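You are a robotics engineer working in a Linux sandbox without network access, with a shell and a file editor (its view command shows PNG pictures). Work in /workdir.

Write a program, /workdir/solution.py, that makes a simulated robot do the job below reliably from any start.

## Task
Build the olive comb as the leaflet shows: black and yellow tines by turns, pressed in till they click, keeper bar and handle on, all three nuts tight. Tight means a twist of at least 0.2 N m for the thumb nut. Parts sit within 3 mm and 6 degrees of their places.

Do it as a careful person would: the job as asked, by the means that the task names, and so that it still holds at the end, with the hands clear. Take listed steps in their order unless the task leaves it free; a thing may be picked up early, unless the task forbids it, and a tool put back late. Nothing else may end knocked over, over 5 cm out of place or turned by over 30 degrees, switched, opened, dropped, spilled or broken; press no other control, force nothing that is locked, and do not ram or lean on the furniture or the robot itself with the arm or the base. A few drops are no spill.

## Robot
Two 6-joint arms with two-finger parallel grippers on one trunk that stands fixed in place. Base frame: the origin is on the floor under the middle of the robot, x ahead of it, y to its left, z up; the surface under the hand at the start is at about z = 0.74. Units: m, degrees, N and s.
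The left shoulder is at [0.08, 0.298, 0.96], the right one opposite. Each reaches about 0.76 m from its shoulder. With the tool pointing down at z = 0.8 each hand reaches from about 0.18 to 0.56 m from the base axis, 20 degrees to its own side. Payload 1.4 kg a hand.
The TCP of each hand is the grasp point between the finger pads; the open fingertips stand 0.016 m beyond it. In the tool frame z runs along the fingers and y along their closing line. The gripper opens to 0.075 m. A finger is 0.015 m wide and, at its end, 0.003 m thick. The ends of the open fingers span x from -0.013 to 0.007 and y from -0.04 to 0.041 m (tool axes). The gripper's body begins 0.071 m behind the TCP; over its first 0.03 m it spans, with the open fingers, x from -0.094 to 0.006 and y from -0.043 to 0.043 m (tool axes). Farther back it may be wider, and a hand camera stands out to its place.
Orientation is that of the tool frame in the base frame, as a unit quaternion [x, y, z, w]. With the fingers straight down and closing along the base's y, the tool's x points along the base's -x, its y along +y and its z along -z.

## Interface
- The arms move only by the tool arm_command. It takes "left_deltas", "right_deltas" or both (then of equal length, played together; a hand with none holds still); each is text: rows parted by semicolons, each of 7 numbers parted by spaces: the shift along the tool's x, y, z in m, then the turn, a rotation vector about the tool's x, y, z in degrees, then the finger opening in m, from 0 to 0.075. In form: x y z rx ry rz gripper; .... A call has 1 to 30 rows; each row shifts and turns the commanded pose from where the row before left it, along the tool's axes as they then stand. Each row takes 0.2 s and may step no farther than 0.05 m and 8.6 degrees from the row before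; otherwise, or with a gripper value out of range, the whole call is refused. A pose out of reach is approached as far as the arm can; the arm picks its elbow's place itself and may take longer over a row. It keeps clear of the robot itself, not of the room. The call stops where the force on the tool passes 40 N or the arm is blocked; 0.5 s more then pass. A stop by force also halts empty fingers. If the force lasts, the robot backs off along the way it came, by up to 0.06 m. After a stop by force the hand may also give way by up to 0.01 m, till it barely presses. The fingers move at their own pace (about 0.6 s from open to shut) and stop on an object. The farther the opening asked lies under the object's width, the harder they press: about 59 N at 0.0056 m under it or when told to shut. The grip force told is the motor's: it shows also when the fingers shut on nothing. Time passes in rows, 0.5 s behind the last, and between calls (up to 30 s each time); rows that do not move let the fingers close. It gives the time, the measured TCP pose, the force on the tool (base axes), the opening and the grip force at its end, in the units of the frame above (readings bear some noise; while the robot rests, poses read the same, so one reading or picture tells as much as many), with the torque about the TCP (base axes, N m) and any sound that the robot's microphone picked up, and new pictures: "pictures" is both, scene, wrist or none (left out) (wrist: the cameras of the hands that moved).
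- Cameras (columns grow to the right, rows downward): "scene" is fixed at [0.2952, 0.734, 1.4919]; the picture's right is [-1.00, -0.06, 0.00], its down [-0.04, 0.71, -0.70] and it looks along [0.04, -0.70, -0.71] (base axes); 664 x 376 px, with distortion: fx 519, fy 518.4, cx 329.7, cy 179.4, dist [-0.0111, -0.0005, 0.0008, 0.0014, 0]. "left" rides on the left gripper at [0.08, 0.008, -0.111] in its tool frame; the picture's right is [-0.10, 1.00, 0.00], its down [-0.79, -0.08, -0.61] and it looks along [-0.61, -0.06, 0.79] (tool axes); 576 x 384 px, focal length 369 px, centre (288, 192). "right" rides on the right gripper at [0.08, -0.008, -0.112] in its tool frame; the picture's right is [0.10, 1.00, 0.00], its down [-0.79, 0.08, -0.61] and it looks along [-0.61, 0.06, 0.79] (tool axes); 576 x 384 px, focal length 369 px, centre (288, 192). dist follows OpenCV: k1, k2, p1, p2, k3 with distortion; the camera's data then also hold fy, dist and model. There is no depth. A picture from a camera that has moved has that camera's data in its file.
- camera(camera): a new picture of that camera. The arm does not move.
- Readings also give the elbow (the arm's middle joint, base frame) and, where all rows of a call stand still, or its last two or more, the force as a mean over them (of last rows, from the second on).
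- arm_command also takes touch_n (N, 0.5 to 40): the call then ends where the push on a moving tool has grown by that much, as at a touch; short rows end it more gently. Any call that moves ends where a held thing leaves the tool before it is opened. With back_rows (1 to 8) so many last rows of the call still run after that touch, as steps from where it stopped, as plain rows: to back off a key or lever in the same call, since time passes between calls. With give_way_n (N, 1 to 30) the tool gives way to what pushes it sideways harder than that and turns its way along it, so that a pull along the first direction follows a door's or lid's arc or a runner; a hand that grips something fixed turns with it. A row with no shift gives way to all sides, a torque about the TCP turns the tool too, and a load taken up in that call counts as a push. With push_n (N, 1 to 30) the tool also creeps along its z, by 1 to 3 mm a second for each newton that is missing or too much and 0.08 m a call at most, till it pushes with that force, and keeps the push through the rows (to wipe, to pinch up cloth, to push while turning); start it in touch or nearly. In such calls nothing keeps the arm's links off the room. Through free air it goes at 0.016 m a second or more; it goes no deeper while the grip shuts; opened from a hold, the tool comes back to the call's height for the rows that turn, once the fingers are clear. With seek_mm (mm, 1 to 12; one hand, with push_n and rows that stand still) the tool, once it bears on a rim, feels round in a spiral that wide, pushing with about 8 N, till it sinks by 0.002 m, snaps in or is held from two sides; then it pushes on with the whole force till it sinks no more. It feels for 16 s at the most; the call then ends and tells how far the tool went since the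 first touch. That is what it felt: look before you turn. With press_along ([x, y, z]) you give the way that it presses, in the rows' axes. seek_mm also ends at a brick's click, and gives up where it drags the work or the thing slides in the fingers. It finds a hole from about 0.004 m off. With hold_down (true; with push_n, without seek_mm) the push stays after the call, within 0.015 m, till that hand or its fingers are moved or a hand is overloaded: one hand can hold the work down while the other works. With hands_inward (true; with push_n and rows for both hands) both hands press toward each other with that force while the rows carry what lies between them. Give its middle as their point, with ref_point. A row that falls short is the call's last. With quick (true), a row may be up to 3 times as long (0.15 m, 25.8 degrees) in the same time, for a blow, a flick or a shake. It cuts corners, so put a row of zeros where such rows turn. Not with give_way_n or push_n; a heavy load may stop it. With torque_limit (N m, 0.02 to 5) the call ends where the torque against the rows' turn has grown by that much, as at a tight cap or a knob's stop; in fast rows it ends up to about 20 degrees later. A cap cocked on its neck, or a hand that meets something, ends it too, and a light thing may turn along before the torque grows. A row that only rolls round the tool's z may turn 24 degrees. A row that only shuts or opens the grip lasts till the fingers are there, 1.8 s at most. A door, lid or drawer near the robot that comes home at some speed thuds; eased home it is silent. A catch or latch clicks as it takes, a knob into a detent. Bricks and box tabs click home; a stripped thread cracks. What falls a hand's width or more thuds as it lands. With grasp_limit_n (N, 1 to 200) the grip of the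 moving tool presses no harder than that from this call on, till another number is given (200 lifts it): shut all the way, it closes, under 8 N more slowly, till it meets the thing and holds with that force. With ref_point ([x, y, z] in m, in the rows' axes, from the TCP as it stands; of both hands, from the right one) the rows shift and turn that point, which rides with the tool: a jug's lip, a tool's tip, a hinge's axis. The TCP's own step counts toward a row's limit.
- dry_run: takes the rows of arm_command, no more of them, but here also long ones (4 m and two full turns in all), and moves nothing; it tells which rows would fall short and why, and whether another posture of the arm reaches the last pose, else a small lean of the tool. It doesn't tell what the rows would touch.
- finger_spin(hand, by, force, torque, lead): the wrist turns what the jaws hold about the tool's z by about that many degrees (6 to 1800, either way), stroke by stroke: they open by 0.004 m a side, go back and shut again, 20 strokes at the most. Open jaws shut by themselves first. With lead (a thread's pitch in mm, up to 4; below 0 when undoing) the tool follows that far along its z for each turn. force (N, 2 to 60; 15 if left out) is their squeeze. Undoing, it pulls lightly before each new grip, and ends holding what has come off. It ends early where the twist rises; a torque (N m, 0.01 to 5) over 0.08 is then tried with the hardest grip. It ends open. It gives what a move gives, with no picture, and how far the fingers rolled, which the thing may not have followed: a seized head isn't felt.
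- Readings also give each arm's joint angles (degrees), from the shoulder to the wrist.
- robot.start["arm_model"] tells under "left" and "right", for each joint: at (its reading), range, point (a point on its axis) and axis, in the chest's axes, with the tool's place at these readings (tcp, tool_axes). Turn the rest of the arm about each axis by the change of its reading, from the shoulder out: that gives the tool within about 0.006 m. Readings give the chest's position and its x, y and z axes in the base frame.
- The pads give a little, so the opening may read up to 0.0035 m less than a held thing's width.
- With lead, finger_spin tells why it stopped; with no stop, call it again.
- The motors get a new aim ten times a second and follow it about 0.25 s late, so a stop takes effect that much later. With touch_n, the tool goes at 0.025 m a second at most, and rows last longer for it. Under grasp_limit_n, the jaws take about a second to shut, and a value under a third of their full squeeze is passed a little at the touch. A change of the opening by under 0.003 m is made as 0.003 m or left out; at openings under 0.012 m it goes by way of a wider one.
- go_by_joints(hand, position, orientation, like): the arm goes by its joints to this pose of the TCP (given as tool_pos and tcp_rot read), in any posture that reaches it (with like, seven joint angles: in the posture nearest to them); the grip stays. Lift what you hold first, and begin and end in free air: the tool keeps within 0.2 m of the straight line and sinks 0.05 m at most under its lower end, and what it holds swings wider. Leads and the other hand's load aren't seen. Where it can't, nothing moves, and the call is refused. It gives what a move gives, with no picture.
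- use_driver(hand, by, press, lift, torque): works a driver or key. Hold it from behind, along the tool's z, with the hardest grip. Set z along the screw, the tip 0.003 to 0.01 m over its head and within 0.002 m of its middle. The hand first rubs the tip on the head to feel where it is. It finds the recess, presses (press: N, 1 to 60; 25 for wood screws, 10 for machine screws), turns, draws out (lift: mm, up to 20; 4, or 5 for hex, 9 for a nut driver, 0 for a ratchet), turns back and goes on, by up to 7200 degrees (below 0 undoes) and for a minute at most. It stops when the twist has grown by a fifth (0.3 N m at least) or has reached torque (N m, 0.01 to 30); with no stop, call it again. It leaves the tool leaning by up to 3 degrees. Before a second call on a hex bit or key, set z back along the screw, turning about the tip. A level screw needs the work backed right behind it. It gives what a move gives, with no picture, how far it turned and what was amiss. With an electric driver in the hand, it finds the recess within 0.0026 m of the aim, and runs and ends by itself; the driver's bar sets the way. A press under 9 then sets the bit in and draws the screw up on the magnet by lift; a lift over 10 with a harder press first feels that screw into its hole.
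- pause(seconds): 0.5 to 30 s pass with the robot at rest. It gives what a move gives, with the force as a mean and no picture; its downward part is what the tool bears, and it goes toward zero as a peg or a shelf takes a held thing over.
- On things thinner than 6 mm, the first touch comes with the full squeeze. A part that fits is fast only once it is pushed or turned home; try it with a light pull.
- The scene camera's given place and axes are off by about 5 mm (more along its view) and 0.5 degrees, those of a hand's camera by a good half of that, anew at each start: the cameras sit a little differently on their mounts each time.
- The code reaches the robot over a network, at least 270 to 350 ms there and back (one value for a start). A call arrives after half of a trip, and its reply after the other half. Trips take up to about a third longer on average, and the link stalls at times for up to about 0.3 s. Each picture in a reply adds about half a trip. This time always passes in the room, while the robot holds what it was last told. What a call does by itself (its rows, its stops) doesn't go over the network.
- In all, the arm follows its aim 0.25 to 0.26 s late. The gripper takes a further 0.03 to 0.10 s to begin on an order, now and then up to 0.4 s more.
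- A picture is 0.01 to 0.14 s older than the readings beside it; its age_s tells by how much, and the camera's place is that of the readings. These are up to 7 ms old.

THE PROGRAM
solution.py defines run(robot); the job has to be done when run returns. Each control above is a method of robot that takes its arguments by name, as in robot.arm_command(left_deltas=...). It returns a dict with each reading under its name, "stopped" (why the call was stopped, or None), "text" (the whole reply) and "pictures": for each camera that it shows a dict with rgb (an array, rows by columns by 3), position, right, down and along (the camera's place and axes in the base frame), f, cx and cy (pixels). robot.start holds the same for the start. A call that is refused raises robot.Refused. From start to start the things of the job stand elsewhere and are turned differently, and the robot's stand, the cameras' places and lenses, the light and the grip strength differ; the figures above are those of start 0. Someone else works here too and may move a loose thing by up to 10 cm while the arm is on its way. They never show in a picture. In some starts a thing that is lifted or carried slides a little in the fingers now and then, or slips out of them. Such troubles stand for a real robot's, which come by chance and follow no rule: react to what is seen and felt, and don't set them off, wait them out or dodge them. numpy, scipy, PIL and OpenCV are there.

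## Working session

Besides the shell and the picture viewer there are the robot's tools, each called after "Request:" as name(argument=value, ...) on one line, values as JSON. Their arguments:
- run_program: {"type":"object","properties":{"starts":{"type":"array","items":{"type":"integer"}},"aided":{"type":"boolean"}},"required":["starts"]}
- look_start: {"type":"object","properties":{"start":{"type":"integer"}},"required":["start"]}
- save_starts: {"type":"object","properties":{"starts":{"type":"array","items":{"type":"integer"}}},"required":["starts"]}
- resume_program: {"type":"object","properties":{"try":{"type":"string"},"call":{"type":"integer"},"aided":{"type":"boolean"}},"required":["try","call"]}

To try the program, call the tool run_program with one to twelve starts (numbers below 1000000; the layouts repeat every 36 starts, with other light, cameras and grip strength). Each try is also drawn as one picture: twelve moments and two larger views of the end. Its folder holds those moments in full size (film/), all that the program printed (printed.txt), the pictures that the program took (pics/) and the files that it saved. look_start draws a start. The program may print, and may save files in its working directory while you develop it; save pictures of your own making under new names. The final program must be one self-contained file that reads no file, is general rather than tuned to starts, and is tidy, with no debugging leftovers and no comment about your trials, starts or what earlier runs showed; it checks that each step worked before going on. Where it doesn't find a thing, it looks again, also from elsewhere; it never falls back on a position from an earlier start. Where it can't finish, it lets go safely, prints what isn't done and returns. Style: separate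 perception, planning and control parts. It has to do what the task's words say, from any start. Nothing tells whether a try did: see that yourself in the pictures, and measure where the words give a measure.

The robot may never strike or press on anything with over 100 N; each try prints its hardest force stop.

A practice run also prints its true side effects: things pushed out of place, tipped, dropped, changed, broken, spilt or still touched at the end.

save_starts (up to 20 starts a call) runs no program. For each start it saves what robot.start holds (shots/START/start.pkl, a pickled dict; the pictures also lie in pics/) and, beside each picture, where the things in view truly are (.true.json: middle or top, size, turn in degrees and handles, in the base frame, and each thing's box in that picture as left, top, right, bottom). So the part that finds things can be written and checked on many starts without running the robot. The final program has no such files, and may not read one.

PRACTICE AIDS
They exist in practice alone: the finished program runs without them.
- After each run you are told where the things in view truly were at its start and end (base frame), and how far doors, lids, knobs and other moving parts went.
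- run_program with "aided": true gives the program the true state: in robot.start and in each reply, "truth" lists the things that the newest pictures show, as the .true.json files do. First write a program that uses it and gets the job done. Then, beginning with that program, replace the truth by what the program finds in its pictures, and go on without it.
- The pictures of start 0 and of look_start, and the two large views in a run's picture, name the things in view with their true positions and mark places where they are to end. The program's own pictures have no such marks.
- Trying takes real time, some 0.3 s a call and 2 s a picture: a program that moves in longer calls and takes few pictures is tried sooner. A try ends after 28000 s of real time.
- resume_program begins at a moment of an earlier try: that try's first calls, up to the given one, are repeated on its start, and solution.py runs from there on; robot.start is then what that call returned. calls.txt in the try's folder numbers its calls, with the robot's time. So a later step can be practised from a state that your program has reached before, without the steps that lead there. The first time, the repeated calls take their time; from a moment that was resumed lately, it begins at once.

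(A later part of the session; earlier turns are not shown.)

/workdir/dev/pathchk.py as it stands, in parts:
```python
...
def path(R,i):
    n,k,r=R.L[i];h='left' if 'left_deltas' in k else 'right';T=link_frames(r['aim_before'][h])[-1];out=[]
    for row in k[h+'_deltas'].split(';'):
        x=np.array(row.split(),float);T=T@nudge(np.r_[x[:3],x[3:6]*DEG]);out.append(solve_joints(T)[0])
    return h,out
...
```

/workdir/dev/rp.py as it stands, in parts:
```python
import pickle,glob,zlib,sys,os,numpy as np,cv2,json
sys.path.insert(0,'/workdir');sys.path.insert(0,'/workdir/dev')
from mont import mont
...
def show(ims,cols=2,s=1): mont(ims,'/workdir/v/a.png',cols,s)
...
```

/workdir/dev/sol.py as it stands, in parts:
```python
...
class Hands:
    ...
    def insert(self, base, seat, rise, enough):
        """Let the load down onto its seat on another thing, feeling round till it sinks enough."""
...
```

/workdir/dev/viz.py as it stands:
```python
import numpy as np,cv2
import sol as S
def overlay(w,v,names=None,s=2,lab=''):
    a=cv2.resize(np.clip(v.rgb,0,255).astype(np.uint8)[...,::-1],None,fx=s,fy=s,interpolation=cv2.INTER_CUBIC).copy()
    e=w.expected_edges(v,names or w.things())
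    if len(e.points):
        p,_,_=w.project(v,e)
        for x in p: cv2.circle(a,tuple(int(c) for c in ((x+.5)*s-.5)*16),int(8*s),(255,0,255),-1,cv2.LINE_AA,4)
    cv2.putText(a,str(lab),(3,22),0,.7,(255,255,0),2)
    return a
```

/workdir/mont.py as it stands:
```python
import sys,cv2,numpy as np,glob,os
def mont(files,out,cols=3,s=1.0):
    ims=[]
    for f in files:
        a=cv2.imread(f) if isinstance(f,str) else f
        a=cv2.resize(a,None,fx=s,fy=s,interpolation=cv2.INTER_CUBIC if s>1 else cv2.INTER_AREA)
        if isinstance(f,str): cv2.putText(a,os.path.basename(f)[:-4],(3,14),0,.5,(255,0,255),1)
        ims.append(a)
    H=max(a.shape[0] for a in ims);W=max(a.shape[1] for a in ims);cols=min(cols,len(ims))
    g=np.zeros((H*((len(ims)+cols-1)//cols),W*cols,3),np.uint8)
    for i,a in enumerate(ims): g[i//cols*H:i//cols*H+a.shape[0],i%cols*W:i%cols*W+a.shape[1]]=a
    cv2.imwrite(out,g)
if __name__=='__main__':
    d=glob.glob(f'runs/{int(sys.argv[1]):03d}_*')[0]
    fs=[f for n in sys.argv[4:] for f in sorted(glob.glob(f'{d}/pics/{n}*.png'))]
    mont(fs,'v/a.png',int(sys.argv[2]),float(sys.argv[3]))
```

Request:
run_program(starts=[5040,5043,5046,5049,5052,5055,5058,5061,5064,5067,5070,5073])

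```text
start 5040: the program ran to its end; ended at 2516 s after 1030 calls; force stops 0; side effects: none; picture: runs/054_start5040/film.png
truly, at the start (base frame, m): comb head middle [0.46, 0.048, 0.767], turned -94.0 degrees; keeper bar middle [0.285, -0.254, 0.746], turned -79.0 degrees; comb handle middle [0.419, -0.246, 0.753], turned -25.0 degrees; long tine middle [0.336, 0.356, 0.794], turned -93.0 degrees; long tine middle [0.334, 0.32, 0.794], turned -93.0 degrees; long tine middle [0.332, 0.284, 0.794], turned -93.0 degrees; long tine middle [0.33, 0.248, 0.794], turned -93.0 degrees; long tine middle [0.329, 0.212, 0.794], turned -93.0 degrees; long tine middle [0.327, 0.176, 0.794], turned -93.0 degrees; short tine middle [0.287, 0.341, 0.783], turned -93.0 degrees; short tine middle [0.285, 0.305, 0.783], turned -93.0 degrees; short tine middle [0.283, 0.269, 0.783], turned -93.0 degrees; short tine middle [0.282, 0.233, 0.783], turned -93.0 degrees; short tine middle [0.28, 0.197, 0.783], turned -93.0 degrees; thumb nut middle [0.624, -0.1, 0.748], turned 83.0 degrees; thumb nut middle [0.466, -0.409, 0.748], turned -91.0 degrees
truly, at the end (base frame, m): comb head middle [0.403, 0.05, 0.767], turned -112.0 degrees; keeper bar middle [0.435, 0.037, 0.774], turned -111.0 degrees; comb handle middle [0.315, 0.085, 0.753], turned -112.0 degrees; long tine middle [0.398, -0.055, 0.803], turned 159.0 degrees; long tine middle [0.413, -0.018, 0.803], turned -66.0 degrees; long tine middle [0.427, 0.019, 0.803], turned -67.0 degrees; long tine middle [0.442, 0.056, 0.803], turned -66.0 degrees; long tine middle [0.457, 0.093, 0.803], turned -82.0 degrees; long tine middle [0.471, 0.131, 0.803], turned 8.0 degrees; short tine middle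 [0.405, -0.037, 0.792], turned 158.0 degrees; short tine middle [0.42, 0.0, 0.792], turned -52.0 degrees; short tine middle [0.435, 0.038, 0.792], turned -127.0 degrees; short tine middle [0.449, 0.075, 0.792], turned -126.0 degrees; short tine middle [0.464, 0.112, 0.792], turned -127.0 degrees; thumb nut middle [0.382, -0.095, 0.789], turned -12.0 degrees; thumb nut middle [0.487, 0.171, 0.789], turned -33.0 degrees
The comb is built. Twists on its nuts, as read at the wrist: 0.45, 0.52, 0.45 N m.

start 5043: the program ran to its end; ended at 2457 s after 983 calls; force stops 0; side effects: none; picture: runs/054_start5043/film.png
truly, at the start (base frame, m): comb head middle [0.61, 0.001, 0.767], turned -88.0 degrees; keeper bar middle [0.339, -0.242, 0.746], turned 105.0 degrees; comb handle middle [0.443, -0.07, 0.753], turned -9.0 degrees; long tine middle [0.508, 0.284, 0.794], turned -107.0 degrees; long tine middle [0.498, 0.25, 0.794], turned -107.0 degrees; long tine middle [0.488, 0.215, 0.794], turned -107.0 degrees; long tine middle [0.478, 0.181, 0.794], turned -107.0 degrees; long tine middle [0.467, 0.146, 0.794], turned -107.0 degrees; long tine middle [0.457, 0.112, 0.794], turned -107.0 degrees; short tine middle [0.457, 0.281, 0.783], turned -107.0 degrees; short tine middle [0.447, 0.246, 0.783], turned -107.0 degrees; short tine middle [0.437, 0.212, 0.783], turned -107.0 degrees; short tine middle [0.426, 0.177, 0.783], turned -107.0 degrees; short tine middle [0.416, 0.142, 0.783], turned -107.0 degrees; thumb nut middle [0.643, -0.249, 0.748], turned -2.0 degrees; thumb nut middle [0.562, -0.317, 0.748], turned 100.0 degrees
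truly, at the end (base frame, m): comb head middle [0.408, -0.102, 0.767], turned -73.0 degrees; keeper bar middle [0.441, -0.092, 0.774], turned -73.0 degrees; comb handle middle [0.316, -0.133, 0.753], turned -72.0 degrees; long tine middle [0.47, -0.188, 0.803], turned -179.0 degrees; long tine middle [0.458, -0.15, 0.803], turned -177.0 degrees; long tine middle [0.447, -0.111, 0.803], turned -178.0 degrees; long tine middle [0.435, -0.073, 0.803], turned -176.0 degrees; long tine middle [0.423, -0.035, 0.803], turned -177.0 degrees; long tine middle [0.411, 0.003, 0.803], turned -163.0 degrees; short tine middle [0.464, -0.169, 0.792], turned -163.0 degrees; short tine middle [0.452, -0.13, 0.792], turned -162.0 degrees; short tine middle [0.44, -0.092, 0.792], turned -148.0 degrees; short tine middle [0.429, -0.054, 0.792], turned -148.0 degrees; short tine middle [0.417, -0.016, 0.792], turned -147.0 degrees; thumb nut middle [0.483, -0.229, 0.789], turned -87.0 degrees; thumb nut middle [0.398, 0.044, 0.789], turned 82.0 degrees
The comb is built. Twists on its nuts, as read at the wrist: 0.65, 0.46, 0.72 N m.

start 5046: the program ran to its end; ended at 2451 s after 1037 calls; force stops 0; side effects: none; picture: runs/054_start5046/film.png
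truly, at the start (base frame, m): comb head middle [0.597, 0.018, 0.767], turned -175.0 degrees; keeper bar middle [0.396, -0.283, 0.746], turned -90.0 degrees; comb handle middle [0.508, -0.283, 0.753], turned -135.0 degrees; long tine middle [0.526, 0.341, 0.794], turned -112.0 degrees; long tine middle [0.513, 0.307, 0.794], turned -112.0 degrees; long tine middle [0.499, 0.274, 0.794], turned -112.0 degrees; long tine middle [0.486, 0.24, 0.794], turned -112.0 degrees; long tine middle [0.473, 0.207, 0.794], turned -112.0 degrees; long tine middle [0.46, 0.173, 0.794], turned -112.0 degrees; short tine middle [0.475, 0.342, 0.783], turned -112.0 degrees; short tine middle [0.461, 0.308, 0.783], turned -112.0 degrees; short tine middle [0.448, 0.275, 0.783], turned -112.0 degrees; short tine middle [0.435, 0.241, 0.783], turned -112.0 degrees; short tine middle [0.422, 0.208, 0.783], turned -112.0 degrees; thumb nut middle [0.55, -0.078, 0.748], turned 99.0 degrees; thumb nut middle [0.732, -0.316, 0.748], turned 3.0 degrees
truly, at the end (base frame, m): comb head middle [0.467, -0.04, 0.767], turned -52.0 degrees; keeper bar middle [0.493, -0.02, 0.774], turned 128.0 degrees; comb handle middle [0.393, -0.1, 0.753], turned -50.0 degrees; long tine middle [0.555, -0.097, 0.803], turned 173.0 degrees; long tine middle [0.531, -0.066, 0.803], turned 23.0 degrees; long tine middle [0.506, -0.035, 0.803], turned 24.0 degrees; long tine middle [0.481, -0.003, 0.803], turned 24.0 degrees; long tine middle [0.456, 0.028, 0.803], turned 24.0 degrees; long tine middle [0.432, 0.06, 0.803], turned 39.0 degrees; short tine middle [0.543, -0.082, 0.792], turned 53.0 degrees; short tine middle [0.518, -0.05, 0.792], turned 67.0 degrees; short tine middle [0.493, -0.019, 0.792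], turned 54.0 degrees; short tine middle [0.469, 0.013, 0.792], turned 54.0 degrees; short tine middle [0.444, 0.044, 0.792], turned 68.0 degrees; thumb nut middle [0.582, -0.131, 0.789], turned 165.0 degrees; thumb nut middle [0.405, 0.093, 0.789], turned -57.0 degrees
The comb is built. Twists on its nuts, as read at the wrist: 0.55, 0.46, 0.67 N m.

start 5049: the program ran to its end; ended at 2335 s after 971 calls; force stops 0; side effects: none; picture: runs/054_start5049/film.png
truly, at the start (base frame, m): comb head middle [0.687, 0.165, 0.767], turned 90.0 degrees; keeper bar middle [0.434, -0.16, 0.746], turned -89.0 degrees; comb handle middle [0.545, -0.245, 0.753], turned 178.0 degrees; long tine middle [0.463, 0.341, 0.794], turned -55.0 degrees; long tine middle [0.484, 0.312, 0.794], turned -55.0 degrees; long tine middle [0.505, 0.282, 0.794], turned -55.0 degrees; long tine middle [0.525, 0.253, 0.794], turned -55.0 degrees; long tine middle [0.546, 0.224, 0.794], turned -55.0 degrees; long tine middle [0.567, 0.194, 0.794], turned -55.0 degrees; short tine middle [0.434, 0.299, 0.783], turned -55.0 degrees; short tine middle [0.455, 0.269, 0.783], turned -55.0 degrees; short tine middle [0.476, 0.24, 0.783], turned -55.0 degrees; short tine middle [0.497, 0.211, 0.783], turned -55.0 degrees; short tine middle [0.517, 0.181, 0.783], turned -55.0 degrees; thumb nut middle [0.672, -0.217, 0.748], turned -94.0 degrees; thumb nut middle [0.604, -0.169, 0.748], turned 55.0 degrees
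truly, at the end (base frame, m): comb head middle [0.488, 0.024, 0.767], turned -53.0 degrees; keeper bar middle [0.514, 0.044, 0.774], turned 127.0 degrees; comb handle middle [0.41, -0.034, 0.753], turned -53.0 degrees; long tine middle [0.575, -0.035, 0.803], turned -128.0 degrees; long tine middle [0.551, -0.003, 0.803], turned 39.0 degrees; long tine middle [0.527, 0.028, 0.803], turned 38.0 degrees; long tine middle [0.503, 0.06, 0.803], turned 37.0 degrees; long tine middle [0.478, 0.092, 0.803], turned 37.0 degrees; long tine middle [0.454, 0.124, 0.803], turned 99.0 degrees; short tine middle [0.563, -0.019, 0.792], turned 127.0 degrees; short tine middle [0.539, 0.013, 0.792], turned 172.0 degrees; short tine middle [0.515, 0.044, 0.792], turned 157.0 degrees; short tine middle [0.49, 0.076, 0.792], turned 157.0 degrees; short tine middle [0.466, 0.108, 0.792], turned 157.0 degrees; thumb nut middle [0.428, 0.158, 0.789], turned -152.0 degrees; thumb nut middle [0.601, -0.07, 0.789], turned -121.0 degrees
The comb is built. Twists on its nuts, as read at the wrist: 0.46, 0.50, 0.50 N m.

start 5052: the program ran to its end; ended at 2515 s after 1051 calls; force stops 0; side effects: none; picture: runs/054_start5052/film.png
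truly, at the start (base frame, m): comb head middle [0.659, -0.1, 0.767], turned 78.0 degrees; keeper bar middle [0.414, -0.281, 0.746], turned -83.0 degrees; comb handle middle [0.488, -0.362, 0.753], turned 3.0 degrees; long tine middle [0.417, 0.265, 0.794], turned -61.0 degrees; long tine middle [0.435, 0.233, 0.794], turned -61.0 degrees; long tine middle [0.452, 0.202, 0.794], turned -61.0 degrees; long tine middle [0.47, 0.17, 0.794], turned -61.0 degrees; long tine middle [0.487, 0.139, 0.794], turned -61.0 degrees; long tine middle [0.505, 0.108, 0.794], turned -61.0 degrees; short tine middle [0.384, 0.225, 0.783], turned -61.0 degrees; short tine middle [0.402, 0.194, 0.783], turned -61.0 degrees; short tine middle [0.419, 0.163, 0.783], turned -61.0 degrees; short tine middle [0.437, 0.131, 0.783], turned -61.0 degrees; short tine middle [0.454, 0.1, 0.783], turned -61.0 degrees; thumb nut middle [0.656, -0.309, 0.748], turned -57.0 degrees; thumb nut middle [0.538, -0.388, 0.748], turned 157.0 degrees
truly, at the end (base frame, m): comb head middle [0.498, -0.174, 0.767], turned 29.0 degrees; keeper bar middle [0.481, -0.143, 0.774], turned 29.0 degrees; comb handle middle [0.544, -0.257, 0.753], turned 29.0 degrees; long tine middle [0.569, -0.096, 0.803], turned -30.0 degrees; long tine middle [0.534, -0.115, 0.803], turned -61.0 degrees; long tine middle [0.499, -0.134, 0.803], turned -60.0 degrees; long tine middle [0.464, -0.153, 0.803], turned -61.0 degrees; long tine middle [0.429, -0.173, 0.803], turned -61.0 degrees; long tine middle [0.394, -0.192, 0.803], turned -1.0 degrees; short tine middle [0.552, -0.105, 0.792], turned -1.0 degrees; short tine middle [0.517, -0.124, 0.792], turned 29.0 degrees; short tine middle [0.482, -0.144, 0.792],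 turned 29.0 degrees; short tine middle [0.447, -0.163, 0.792], turned 45.0 degrees; short tine middle [0.412, -0.182, 0.792], turned 44.0 degrees; thumb nut middle [0.607, -0.075, 0.789], turned 61.0 degrees; thumb nut middle [0.512, -0.198, 0.767], turned 154.0 degrees
The comb is built. Twists on its nuts, as read at the wrist: 0.55, 0.52, 0.64 N m.

start 5055: the program ran to its end; ended at 2728 s after 1108 calls; force stops 0; side effects: none; picture: runs/054_start5055/film.png
truly, at the start (base frame, m): comb head middle [0.604, 0.049, 0.767], turned 95.0 degrees; keeper bar middle [0.323, -0.201, 0.746], turned 96.0 degrees; comb handle middle [0.49, -0.28, 0.753], turned -21.0 degrees; long tine middle [0.45, 0.369, 0.794], turned -88.0 degrees; long tine middle [0.451, 0.333, 0.794], turned -88.0 degrees; long tine middle [0.452, 0.297, 0.794], turned -88.0 degrees; long tine middle [0.453, 0.261, 0.794], turned -88.0 degrees; long tine middle [0.455, 0.225, 0.794], turned -88.0 degrees; long tine middle [0.456, 0.189, 0.794], turned -88.0 degrees; short tine middle [0.403, 0.349, 0.783], turned -88.0 degrees; short tine middle [0.404, 0.313, 0.783], turned -88.0 degrees; short tine middle [0.405, 0.277, 0.783], turned -88.0 degrees; short tine middle [0.406, 0.242, 0.783], turned -88.0 degrees; short tine middle [0.407, 0.206, 0.783], turned -88.0 degrees; thumb nut middle [0.762, -0.229, 0.748], turned 117.0 degrees; thumb nut middle [0.582, -0.212, 0.748], turned 157.0 degrees
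truly, at the end (base frame, m): comb head middle [0.443, -0.036, 0.767], turned -62.0 degrees; keeper bar middle [0.473, -0.019, 0.774], turned 118.0 degrees; comb handle middle [0.357, -0.081, 0.753], turned -62.0 degrees; long tine middle [0.52, -0.108, 0.803], turned -152.0 degrees; long tine middle [0.501, -0.073, 0.803], turned -166.0 degrees; long tine middle [0.482, -0.037, 0.803], turned -167.0 degrees; long tine middle [0.464, -0.002, 0.803], turned -166.0 degrees; long tine middle [0.445, 0.033, 0.803], turned -17.0 degrees; long tine middle [0.426, 0.068, 0.803], turned 58.0 degrees; short tine middle [0.511, -0.09, 0.792], turned -77.0 degrees; short tine middle [0.492, -0.055, 0.792], turned -77.0 degrees; short tine middle [0.473, -0.02, 0.792], turned -77.0 degrees; short tine middle [0.454, 0.016, 0.792], turned -77.0 degrees; short tine middle [0.435, 0.051, 0.792], turned -77.0 degrees; thumb nut middle [0.406, 0.106, 0.789], turned 93.0 degrees; thumb nut middle [0.54, -0.146, 0.789], turned 156.0 degrees
The comb is built. Twists on its nuts, as read at the wrist: 0.54, 0.43, 0.40 N m.

start 5058: the program ran to its end; ended at 1816 s after 672 calls; force stops 0; side effects: none; picture: runs/054_start5058/film.png
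truly, at the start (base frame, m): comb head middle [0.68, 0.13, 0.767], turned 95.0 degrees; keeper bar middle [0.423, -0.311, 0.746], turned 92.0 degrees; comb handle middle [0.605, -0.188, 0.753], turned 3.0 degrees; long tine middle [0.567, 0.23, 0.794], turned -124.0 degrees; long tine middle [0.547, 0.2, 0.794], turned -124.0 degrees; long tine middle [0.528, 0.17, 0.794], turned -124.0 degrees; long tine middle [0.508, 0.14, 0.794], turned -124.0 degrees; long tine middle [0.488, 0.11, 0.794], turned -124.0 degrees; long tine middle [0.468, 0.08, 0.794], turned -124.0 degrees; short tine middle [0.517, 0.241, 0.783], turned -124.0 degrees; short tine middle [0.498, 0.211, 0.783], turned -124.0 degrees; short tine middle [0.478, 0.181, 0.783], turned -124.0 degrees; short tine middle [0.458, 0.151, 0.783], turned -124.0 degrees; short tine middle [0.438, 0.121, 0.783], turned -124.0 degrees; thumb nut middle [0.532, -0.193, 0.748], turned -74.0 degrees; thumb nut middle [0.714, -0.31, 0.748], turned -15.0 degrees
truly, at the end (base frame, m): comb head middle [0.636, -0.425, 0.767], turned -100.0 degrees; keeper bar middle [0.67, -0.432, 0.774], turned -100.0 degrees; comb handle middle [0.537, -0.226, 0.753], turned 10.0 degrees; long tine middle [0.673, -0.411, 0.803], turned 140.0 degrees; long tine middle [0.687, -0.333, 0.803], turned 171.0 degrees; long tine middle [0.68, -0.372, 0.803], turned 170.0 degrees; long tine middle [0.666, -0.451, 0.803], turned 170.0 degrees; long tine middle [0.659, -0.49, 0.803], turned 169.0 degrees; long tine middle [0.652, -0.53, 0.803], turned 95.0 degrees; short tine middle [0.677, -0.392, 0.792], turned 154.0 degrees; short tine middle [0.684, -0.352, 0.792], turned -160.0 degrees; short tine middle [0.669, -0.431,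 0.792], turned -175.0 degrees; short tine middle [0.662, -0.47, 0.792], turned 170.0 degrees; short tine middle [0.655, -0.51, 0.792], turned 170.0 degrees; thumb nut middle [0.644, -0.572, 0.789], turned 104.0 degrees; thumb nut middle [0.417, -0.377, 0.748], turned -29.0 degrees
Stopped because the nut 3 cannot be brought to its place. Not done: nut 3, handle, nut 1.

start 5061: the program ran to its end; ended at 2439 s after 1035 calls; force stops 0; side effects: none; picture: runs/054_start5061/film.png
truly, at the start (base frame, m): comb head middle [0.578, 0.022, 0.767], turned -108.0 degrees; keeper bar middle [0.329, -0.186, 0.746], turned 92.0 degrees; comb handle middle [0.396, -0.301, 0.753], turned -1.0 degrees; long tine middle [0.388, 0.277, 0.794], turned -77.0 degrees; long tine middle [0.397, 0.242, 0.794], turned -77.0 degrees; long tine middle [0.405, 0.207, 0.794], turned -77.0 degrees; long tine middle [0.413, 0.172, 0.794], turned -77.0 degrees; long tine middle [0.421, 0.137, 0.794], turned -77.0 degrees; long tine middle [0.429, 0.102, 0.794], turned -77.0 degrees; short tine middle [0.346, 0.249, 0.783], turned -77.0 degrees; short tine middle [0.354, 0.214, 0.783], turned -77.0 degrees; short tine middle [0.362, 0.179, 0.783], turned -77.0 degrees; short tine middle [0.37, 0.144, 0.783], turned -77.0 degrees; short tine middle [0.379, 0.109, 0.783], turned -77.0 degrees; thumb nut middle [0.575, -0.305, 0.748], turned -89.0 degrees; thumb nut middle [0.539, -0.379, 0.748], turned -172.0 degrees
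truly, at the end (base frame, m): comb head middle [0.409, -0.106, 0.767], turned -75.0 degrees; keeper bar middle [0.442, -0.098, 0.774], turned 105.0 degrees; comb handle middle [0.316, -0.131, 0.753], turned -75.0 degrees; long tine middle [0.457, -0.155, 0.803], turned -75.0 degrees; long tine middle [0.447, -0.117, 0.803], turned -16.0 degrees; long tine middle [0.437, -0.078, 0.803], turned -16.0 degrees; long tine middle [0.427, -0.039, 0.803], turned -16.0 degrees; long tine middle [0.417, -0.001, 0.803], turned 44.0 degrees; short tine middle [0.452, -0.136, 0.792], turned -90.0 degrees; short tine middle [0.442, -0.097, 0.792], turned -90.0 degrees; short tine middle [0.432, -0.059, 0.792], turned -88.0 degrees; short tine middle [0.422, -0.02, 0.792], turned -14.0 degrees; thumb nut middle [0.479, -0.236, 0.789], turned -98.0 degrees; thumb nut middle [0.382, -0.113, 0.767], turned -178.0 degrees; thumb nut middle [0.406, 0.041, 0.789], turned -125.0 degrees; tine board middle [0.379, 0.184, 0.748], turned -80.0 degrees
The comb is built. Twists on its nuts, as read at the wrist: 0.55, 0.56, 0.72 N m.

start 5064: the program ran to its end; ended at 3007 s after 1290 calls; force stops 0; side effects: none; picture: runs/054_start5064/film.png
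truly, at the start (base frame, m): comb head middle [0.595, -0.034, 0.767], turned 161.0 degrees; keeper bar middle [0.446, -0.312, 0.746], turned -68.0 degrees; comb handle middle [0.613, -0.247, 0.753], turned 169.0 degrees; long tine middle [0.465, 0.303, 0.794], turned -72.0 degrees; long tine middle [0.476, 0.269, 0.794], turned -72.0 degrees; long tine middle [0.487, 0.235, 0.794], turned -72.0 degrees; long tine middle [0.498, 0.2, 0.794], turned -72.0 degrees; long tine middle [0.508, 0.166, 0.794], turned -72.0 degrees; long tine middle [0.519, 0.132, 0.794], turned -72.0 degrees; short tine middle [0.425, 0.272, 0.783], turned -72.0 degrees; short tine middle [0.435, 0.237, 0.783], turned -72.0 degrees; short tine middle [0.446, 0.203, 0.783], turned -72.0 degrees; short tine middle [0.457, 0.169, 0.783], turned -72.0 degrees; short tine middle [0.468, 0.134, 0.783], turned -72.0 degrees; thumb nut middle [0.734, -0.355, 0.748], turned 102.0 degrees; thumb nut middle [0.616, -0.381, 0.748], turned -143.0 degrees
truly, at the end (base frame, m): comb head middle [0.5, -0.101, 0.767], turned -100.0 degrees; keeper bar middle [0.534, -0.106, 0.774], turned -101.0 degrees; comb handle middle [0.406, -0.083, 0.753], turned -101.0 degrees; long tine middle [0.515, -0.205, 0.803], turned 169.0 degrees; long tine middle [0.523, -0.166, 0.803], turned -10.0 degrees; long tine middle [0.53, -0.127, 0.803], turned -10.0 degrees; long tine middle [0.537, -0.087, 0.803], turned -10.0 degrees; long tine middle [0.544, -0.048, 0.803], turned 5.0 degrees; long tine middle [0.552, -0.009, 0.803], turned 77.0 degrees; short tine middle [0.519, -0.186, 0.792], turned 64.0 degrees; short tine middle [0.526, -0.146, 0.792], turned 34.0 degrees; short tine middle [0.534, -0.107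, 0.792], turned 34.0 degrees; short tine middle [0.541, -0.068, 0.792], turned 35.0 degrees; short tine middle [0.548, -0.028, 0.792], turned 64.0 degrees; thumb nut middle [0.56, 0.033, 0.789], turned -88.0 degrees; thumb nut middle [0.508, -0.248, 0.789], turned -88.0 degrees
The comb is built. Twists on its nuts, as read at the wrist: 0.57, 0.49, 0.49 N m.

start 5067: the program ran to its end; ended at 2663 s after 1147 calls; force stops 0; side effects: none; picture: runs/054_start5067/film.png
truly, at the start (base frame, m): comb head middle [0.405, 0.119, 0.767], turned 176.0 degrees; keeper bar middle [0.239, -0.129, 0.746], turned -78.0 degrees; comb handle middle [0.333, -0.054, 0.753], turned -174.0 degrees; long tine middle [0.499, 0.462, 0.794], turned -111.0 degrees; long tine middle [0.485, 0.429, 0.794], turned -111.0 degrees; long tine middle [0.472, 0.395, 0.794], turned -111.0 degrees; long tine middle [0.459, 0.362, 0.794], turned -111.0 degrees; long tine middle [0.446, 0.328, 0.794], turned -111.0 degrees; long tine middle [0.433, 0.295, 0.794], turned -111.0 degrees; short tine middle [0.447, 0.463, 0.783], turned -111.0 degrees; short tine middle [0.434, 0.43, 0.783], turned -111.0 degrees; short tine middle [0.421, 0.396, 0.783], turned -111.0 degrees; short tine middle [0.408, 0.362, 0.783], turned -111.0 degrees; short tine middle [0.395, 0.329, 0.783], turned -111.0 degrees; thumb nut middle [0.563, -0.148, 0.748], turned 12.0 degrees; thumb nut middle [0.457, -0.13, 0.748], turned -1.0 degrees
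truly, at the end (base frame, m): comb head middle [0.386, 0.071, 0.767], turned -106.0 degrees; keeper bar middle [0.419, 0.061, 0.774], turned -106.0 degrees; comb handle middle [0.294, 0.096, 0.753], turned -105.0 degrees; long tine middle [0.391, -0.034, 0.803], turned 134.0 degrees; long tine middle [0.402, 0.004, 0.803], turned 104.0 degrees; long tine middle [0.413, 0.042, 0.803], turned 104.0 degrees; long tine middle [0.424, 0.081, 0.803], turned -120.0 degrees; long tine middle [0.435, 0.119, 0.803], turned -121.0 degrees; long tine middle [0.446, 0.158, 0.803], turned 14.0 degrees; short tine middle [0.396, -0.015, 0.792], turned -166.0 degrees; short tine middle [0.407, 0.023, 0.792], turned -135.0 degrees; short tine middle [0.418, 0.062, 0.792], turned -136.0 degrees; short tine middle [0.429, 0.1, 0.792], turned -136.0 degrees; short tine middle [0.44, 0.139, 0.792], turned -136.0 degrees; thumb nut middle [0.458, 0.199, 0.789], turned 42.0 degrees; thumb nut middle [0.379, -0.076, 0.789], turned -47.0 degrees
The comb is built. Twists on its nuts, as read at the wrist: 0.39, 0.51, 0.56 N m.

start 5070: the program ran to its end; ended at 2731 s after 1168 calls; force stops 0; side effects: none; picture: runs/054_start5070/film.png
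truly, at the start (base frame, m): comb head middle [0.622, -0.013, 0.767], turned -85.0 degrees; keeper bar middle [0.397, -0.354, 0.746], turned -102.0 degrees; comb handle middle [0.478, -0.24, 0.753], turned -2.0 degrees; long tine middle [0.511, 0.334, 0.794], turned -94.0 degrees; long tine middle [0.508, 0.298, 0.794], turned -94.0 degrees; long tine middle [0.506, 0.262, 0.794], turned -94.0 degrees; long tine middle [0.503, 0.226, 0.794], turned -94.0 degrees; long tine middle [0.5, 0.19, 0.794], turned -94.0 degrees; long tine middle [0.498, 0.154, 0.794], turned -94.0 degrees; short tine middle [0.462, 0.32, 0.783], turned -94.0 degrees; short tine middle [0.459, 0.284, 0.783], turned -94.0 degrees; short tine middle [0.457, 0.248, 0.783], turned -94.0 degrees; short tine middle [0.454, 0.212, 0.783], turned -94.0 degrees; short tine middle [0.451, 0.176, 0.783], turned -94.0 degrees; thumb nut middle [0.735, -0.31, 0.748], turned -98.0 degrees; thumb nut middle [0.626, -0.217, 0.748], turned 51.0 degrees
truly, at the end (base frame, m): comb head middle [0.472, -0.093, 0.767], turned -32.0 degrees; keeper bar middle [0.491, -0.064, 0.774], turned 148.0 degrees; comb handle middle [0.423, -0.175, 0.753], turned -31.0 degrees; long tine middle [0.575, -0.117, 0.803], turned -136.0 degrees; long tine middle [0.541, -0.096, 0.803], turned -136.0 degrees; long tine middle [0.507, -0.075, 0.803], turned -134.0 degrees; long tine middle [0.473, -0.054, 0.803], turned -136.0 degrees; long tine middle [0.439, -0.033, 0.803], turned -121.0 degrees; long tine middle [0.405, -0.012, 0.803], turned 74.0 degrees; short tine middle [0.558, -0.106, 0.792], turned -121.0 degrees; short tine middle [0.524, -0.085, 0.792], turned -92.0 degrees; short tine middle [0.49, -0.064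, 0.792], turned -92.0 degrees; short tine middle [0.456, -0.043, 0.792], turned -92.0 degrees; short tine middle [0.422, -0.022, 0.792], turned -91.0 degrees; thumb nut middle [0.369, 0.011, 0.789], turned -131.0 degrees; thumb nut middle [0.612, -0.139, 0.789], turned 24.0 degrees
The comb is built. Twists on its nuts, as read at the wrist: 0.50, 0.55, 0.57 N m.

start 5073: the program ran to its end; ended at 2622 s after 1119 calls; force stops 0; side effects: none; picture: runs/054_start5073/film.png
truly, at the start (base frame, m): comb head middle [0.621, 0.222, 0.767], turned 80.0 degrees; keeper bar middle [0.363, -0.139, 0.746], turned -81.0 degrees; comb handle middle [0.564, -0.064, 0.753], turned -9.0 degrees; long tine middle [0.455, 0.464, 0.794], turned -82.0 degrees; long tine middle [0.46, 0.429, 0.794], turned -82.0 degrees; long tine middle [0.466, 0.393, 0.794], turned -82.0 degrees; long tine middle [0.471, 0.357, 0.794], turned -82.0 degrees; long tine middle [0.476, 0.322, 0.794], turned -82.0 degrees; long tine middle [0.481, 0.286, 0.794], turned -82.0 degrees; short tine middle [0.41, 0.439, 0.783], turned -82.0 degrees; short tine middle [0.416, 0.404, 0.783], turned -82.0 degrees; short tine middle [0.421, 0.368, 0.783], turned -82.0 degrees; short tine middle [0.426, 0.333, 0.783], turned -82.0 degrees; short tine middle [0.431, 0.297, 0.783], turned -82.0 degrees; thumb nut middle [0.513, -0.204, 0.748], turned -123.0 degrees; thumb nut middle [0.679, -0.214, 0.748], turned -22.0 degrees
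truly, at the end (base frame, m): comb head middle [0.44, 0.074, 0.767], turned -111.0 degrees; keeper bar middle [0.472, 0.061, 0.774], turned -111.0 degrees; comb handle middle [0.351, 0.108, 0.753], turned -111.0 degrees; long tine middle [0.436, -0.032, 0.803], turned 162.0 degrees; long tine middle [0.45, 0.006, 0.803], turned 145.0 degrees; long tine middle [0.465, 0.043, 0.803], turned -126.0 degrees; long tine middle [0.479, 0.08, 0.803], turned -126.0 degrees; long tine middle [0.493, 0.118, 0.803], turned -111.0 degrees; long tine middle [0.507, 0.155, 0.803], turned 9.0 degrees; short tine middle [0.443, -0.013, 0.792], turned -141.0 degrees; short tine middle [0.457, 0.024, 0.792], turned -141.0 degrees; short tine middle [0.472, 0.062, 0.792], turned -126.0 degrees; short tine middle [0.486, 0.099, 0.792], turned -126.0 degrees; short tine middle [0.5, 0.136, 0.792], turned -127.0 degrees; thumb nut middle [0.421, -0.072, 0.789], turned -175.0 degrees; thumb nut middle [0.523, 0.195, 0.789], turned -26.0 degrees
The comb is built. Twists on its nuts, as read at the wrist: 0.46, 0.52, 0.55 N m.
```

```bash
cd /workdir && ls runs/054_start5058 runs/054_start5058/film && ls runs/054_start5058/pics | grep png | tail -30 | tr '\n' ' ' && tail -75 runs/054_start5058/calls.txt | cut -c1-150
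```

```text
runs/054_start5058:
calls.txt
film
film.png
pics
printed.txt
solution.py

runs/054_start5058/film:
00_0s.png
01_46s.png
02_91s.png
03_156s.png
04_267s.png
05_428s.png
06_592s.png
07_867s.png
08_1017s.png
09_1253s.png
10_1476s.png
11_1816s.png
648_right.png 657_right.png 660_right.png 662_right.png 665_right.png 672_right.png 675_right.png 677_right.png 679_right.png 681_right.png 684_right.png 686_right.png 688_right.png 694_right.png 697_right.png 699_right.png 701_right.png 703_right.png 707_right.png 709_right.png 711_right.png 713_right.png 716_right.png 718_right.png 720_right.png 722_right.png 726_right.png 728_right.png 730_right.png 732_right.png 598 1458.8 s arm_command
599 1462.7 s arm_command
600 1462.9 s camera
601 1475.7 s arm_command
602 1475.9 s camera
603 1478.1 s arm_command
604 1478.4 s camera
605 1480.0 s arm_command
606 1482.4 s arm_command
607 1482.7 s camera
608 1484.5 s arm_command
609 1485.7 s arm_command
610 1487.1 s arm_command
611 1491.9 s arm_command
612 1493.8 s arm_command
613 1498.0 s arm_command
614 1498.3 s camera
615 1528.2 s arm_command
616 1531.9 s arm_command
617 1532.2 s camera
618 1540.8 s arm_command
619 1541.0 s camera
620 1547.0 s arm_command
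621 1547.3 s camera
622 1550.8 s arm_command
623 1551.1 s camera
624 1557.4 s arm_command
625 1557.7 s camera
626 1559.7 s arm_command
627 1560.0 s camera
628 1562.5 s arm_command
629 1562.8 s camera
630 1564.4 s arm_command
631 1566.0 s arm_command
632 1570.8 s arm_command
633 1572.8 s arm_command
634 1577.0 s arm_command
635 1577.2 s camera
636 1606.4 s arm_command
637 1610.1 s arm_command
638 1610.4 s camera
639 1619.7 s arm_command
640 1620.0 s camera
641 1626.3 s arm_command
642 1626.6 s camera
643 1630.1 s arm_command
644 1630.3 s camera
645 1655.5 s arm_command
646 1659.1 s arm_command
647 1659.4 s camera
648 1672.2 s arm_command
649 1672.4 s camera
650 1678.3 s arm_command
651 1678.6 s camera
652 1681.8 s arm_command
653 1682.1 s camera
654 1711.0 s arm_command
655 1714.7 s arm_command
656 1715.0 s camera
657 1726.3 s arm_command
658 1726.6 s camera
659 1733.3 s arm_command
660 1733.6 s camera
661 1736.7 s arm_command
662 1737.0 s camera
663 1764.9 s arm_command
664 1768.5 s arm_command
665 1768.8 s camera
666 1780.2 s arm_command
667 1780.5 s camera
668 1786.9 s arm_command
669 1787.2 s camera
670 1790.3 s arm_command
671 1790.6 s camera
672 1815.7 s arm_command
```

View /workdir/runs/054_start5058/film.png

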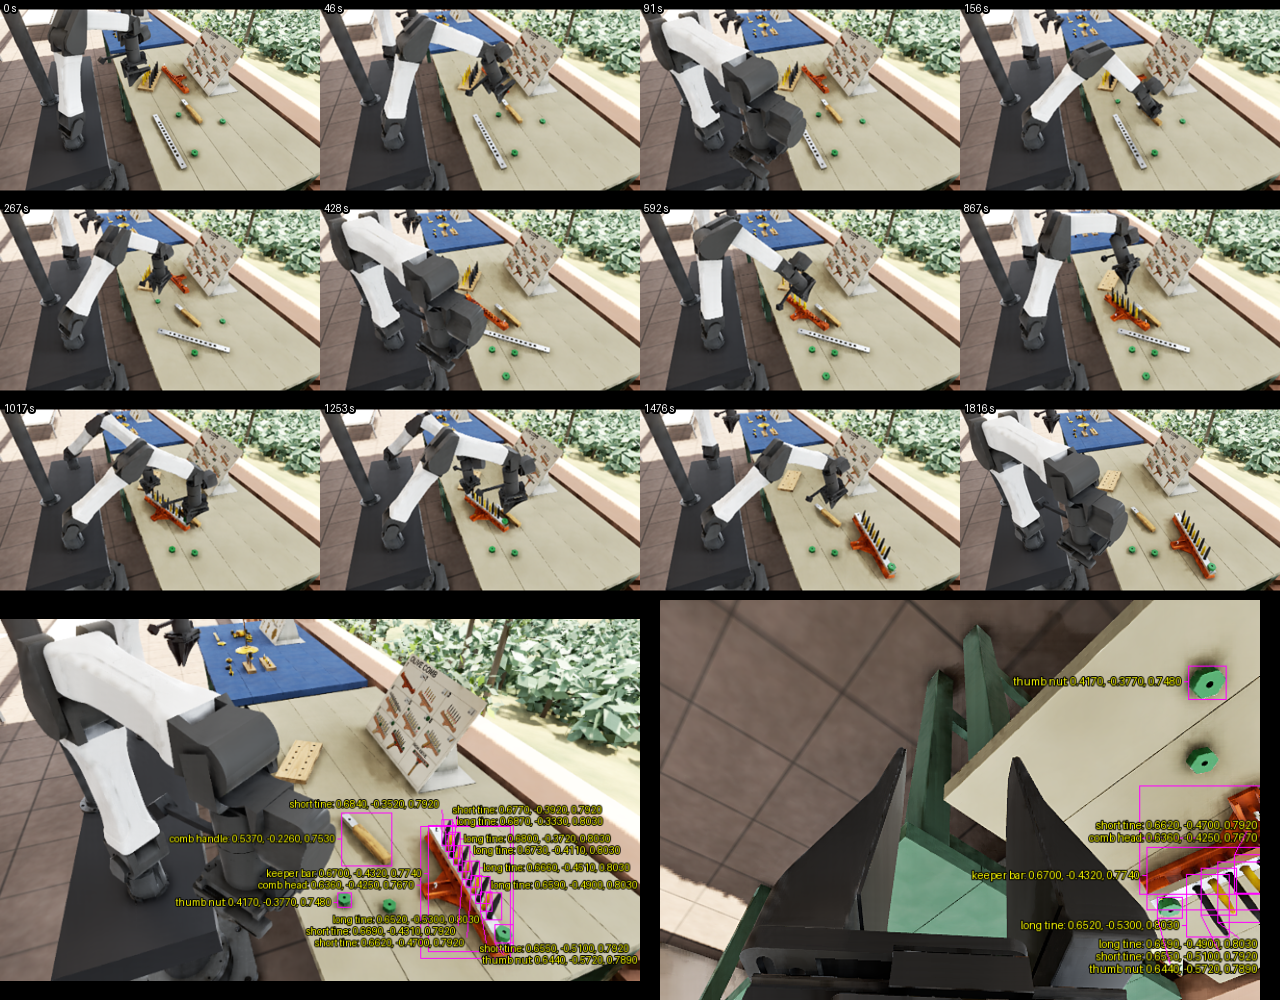

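```bash
cd /workdir && export OMP_NUM_THREADS=1 && cat dev/t_plan.py && ls -d runs/*start22 runs/*start58 runs/*start94 runs/*start382 runs/*start742 runs/*start1102 2>/dev/null; python - <<'EOF'
import sys; sys.path.insert(0,'/workdir/dev')
from rp import *
fs=sorted(glob.glob('/workdir/runs/054_start5058/pics/*.png'),key=lambda f:int(os.path.basename(f).split('_')[0]))
fs=[f for f in fs if 625<=int(os.path.basename(f).split('_')[0])<=704];ims=[]
for f in fs:
    a=cv2.imread(f);cv2.putText(a,os.path.basename(f),(3,28),0,1,(255,0,255),2);ims.append(a)
print(len(fs));show(ims,5,.62)
EOF
```

```text
import sys,pickle,time,os;sys.path.insert(0,'/workdir');sys.path.insert(0,'/workdir/dev');os.chdir('/workdir')
from sol import *
import sol as S,tab
from mont import mont
np.set_printoptions(precision=2,suppress=True,linewidth=200)
LEAF=pickle.load(open('dev/leaf.pkl','rb'))
def tp(t):
    T=on_table(*t['centre'][:2],t['yaw']*DEG)
    return T@shift(y=.035) if t['name']=='comb head' else T
def mk(i):
    d=pickle.load(open(f'shots/{i}/start.pkl','rb'));w=World(d['pictures']['scene']);T=tab.truth(i)
    for h in SIDES: w.read_arm(h,solve_joints(inverse(ARM_BASE[h])@parking(h))[0],.075)
    g=lambda n:[tp(t) for t in T if t['name']==n]
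    w.put('head',g('comb head')[0]);w.put('bar',g('keeper bar')[0]);w.put('handle',g('comb handle')[0]);w.put('leaflet',LEAF[i])
    L=g('long tine');w.put('rack',on_table(*np.mean([t[:2,3] for t in L],0),yaw_of(L[0]))@shift(y=-.024))
    for c in (BLACK,YELLOW):
        for n,s in zip([n for n in TINES if TINES[n]==c],RACK_SLOTS[c]): w.put(n,s,parent='rack')
    N=g('thumb nut');rng=np.random.default_rng(i)
    v=View('scene',d['pictures']['scene']);v.classify(w.eye('scene'));w.put('nut 1',np.eye(4))
    N+=[c for c in candidates(w,[v],'nut 1',WORK_AREA) if all(length(c[:2,3]-n[:2,3])>.03 for n in N)]
    for n,p in zip(NUTS,N): w.put(n,p)
    if os.environ.get('ERR'):
        r=np.random.default_rng(i+int(os.environ['ERR']))
        for h in SIDES: w.errors[h][[0,1,9,10,11]]=r.normal(size=5)*[.008,.008,3*DEG,2*DEG,2*DEG]
    for n in NUTS[len(N):]:
        while True:
            p=shift(*rng.uniform(-.08,.02,1),*rng.uniform(-.12,.1,1))@N[0]
            if gaps(w,w.things(),p,footprint(n))>.03: w.put(n,p);break
    P=obstacles(w)[:-1,:2];w.table=(P.min(0)-[0,.11],P.max(0)+[0,.11])
    return w
def draw(ws,lab):
    a=np.full((300,400,3),255,np.uint8);px=lambda p:np.c_[200-(p[:,1]+.05)*330,300-(p[:,0]-.02)*330].astype(np.int32)
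    cv2.rectangle(a,*map(tuple,px(np.array(ws[0].table))),(200,200,200),1)
    for k,w in enumerate(ws):
        for n in w.things():
            col={'head':(0,100,255),'bar':(120,120,120),'handle':(30,80,140),'rack':(100,200,220),'leaflet':(255,200,200)}.get(n,(0,160,0) if n in NUTS else (0,0,0))
            for s in SHAPES[n].solids:
                h=cv2.convexHull(px(apply(w.pose(n),s.corners)))
                cv2.fillConvexPoly(a,h,col) if k==1 else cv2.polylines(a,[h],True,col if k==0 else (255,0,255) if n=='head' else col)
    for h in SIDES: cv2.circle(a,tuple(px(ARM_BASE[h][None,:3,3])[0]),4,(0,0,0),-1)
    cv2.putText(a,str(lab),(3,22),0,.7,(0,0,255),2);return a
if __name__=='__main__':
  ims=[]
  for i in eval(sys.argv[1]):
    w=mk(i);t0=time.time();steps=leaflet_steps(w);ws=[w.fork()];s=f'{i:2d}'
    try:
      served=0
      for k,st in enumerate(steps):
        if served<=0:
            for n in w.loose_parts():
              for res in (AMPLE,SCANT,SCANT):
                if not can_take(w,n,res):
                    P=plan_slide(w,n,res)
                    if P: w.put(n,P[3]@w.pose(n));s+=f' [SLIDE {n} {res} {P[2]} {P[3][:2,3]}]'
                    elif res==SCANT and (m:=plan_clearing(w,n)): w.put(*m);s+=f' [CLEAR {m[0]}]'
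            moves,served=plan_arrangement(w,steps[k:]);s+=f' <{served}>'
            for n,p in moves:
                g=plan_grip(w,n,p);sp=w.joints_for(SIDES[g[0]],w.pose(n)@GRIPS[n].tools[g[1],g[2]])[1];s+=' !%d'%(sp/MM) if sp<.026 else '';w.put(n,p);s+=' [H%s%d %.2f,%.2f,%d]'%('LR'[g[0]],g[1],p[0,3],p[1,3],yaw_of(p)/DEG) if n=='head' else ' [%s]'%n[0]
            ws.append(w.fork())
        g=plan_grip(w,st.name,w.pose('head')@st.seat,st.rise)
        sp=min(w.joints_for(SIDES[g[0]],w.pose(st.name)@GRIPS[st.name].tools[g[1],g[2]])[1],1)
        c=costs_at(w,st.name,w.pose('head')@st.seat,LEAVING,st.rise)[g[0],g[1]];sp2=w.joints_for(SIDES[g[0]],w.pose('head')@st.seat@GRIPS[st.name].tools[g[1],c.argmin()])[1]
        if min(sp,sp2)<.026: s+=' !%s:%d/%d'%(st.name[0],sp/MM,sp2/MM)
        lean=lambda T:round(np.arccos(-T[2,2])/DEG)
        if k>11 and k!=15: s+=' %s%s%d'%(st.name[0],'LR'[g[0]],lean(GRIPS[st.name].tools[g[1],0]))
        if st.name in NUTS:
            h,po=plan_post(w,st);T,sp=plan_stroke(w,st,h,po);N=w.pose('head')@st.seat;s+='{%d}'%(wrist_room(w,{h:np.array([N@turn(z=-a)@T for a in np.linspace(0,sp,9)]),OTHER[h]:po}).min()/MM);s+='/%s%d%s%s'%(h[0],lean(T),'' if sp>2 else ':%d'%round(sp/DEG),'' if po is None else '+%d'%lean(po))
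        w.put(st.name,st.seat,parent='head');served-=1
    except Trouble as e: s+=' FAIL '+str(e)
    print(s,'%.0fs'%(time.time()-t0),flush=True);ims.append(draw(ws,i))
  mont(ims,sys.argv[2] if len(sys.argv)>2 else 'v/a.png',5,.9)
runs/042_start382
runs/044_start382
runs/045_start382
22
```

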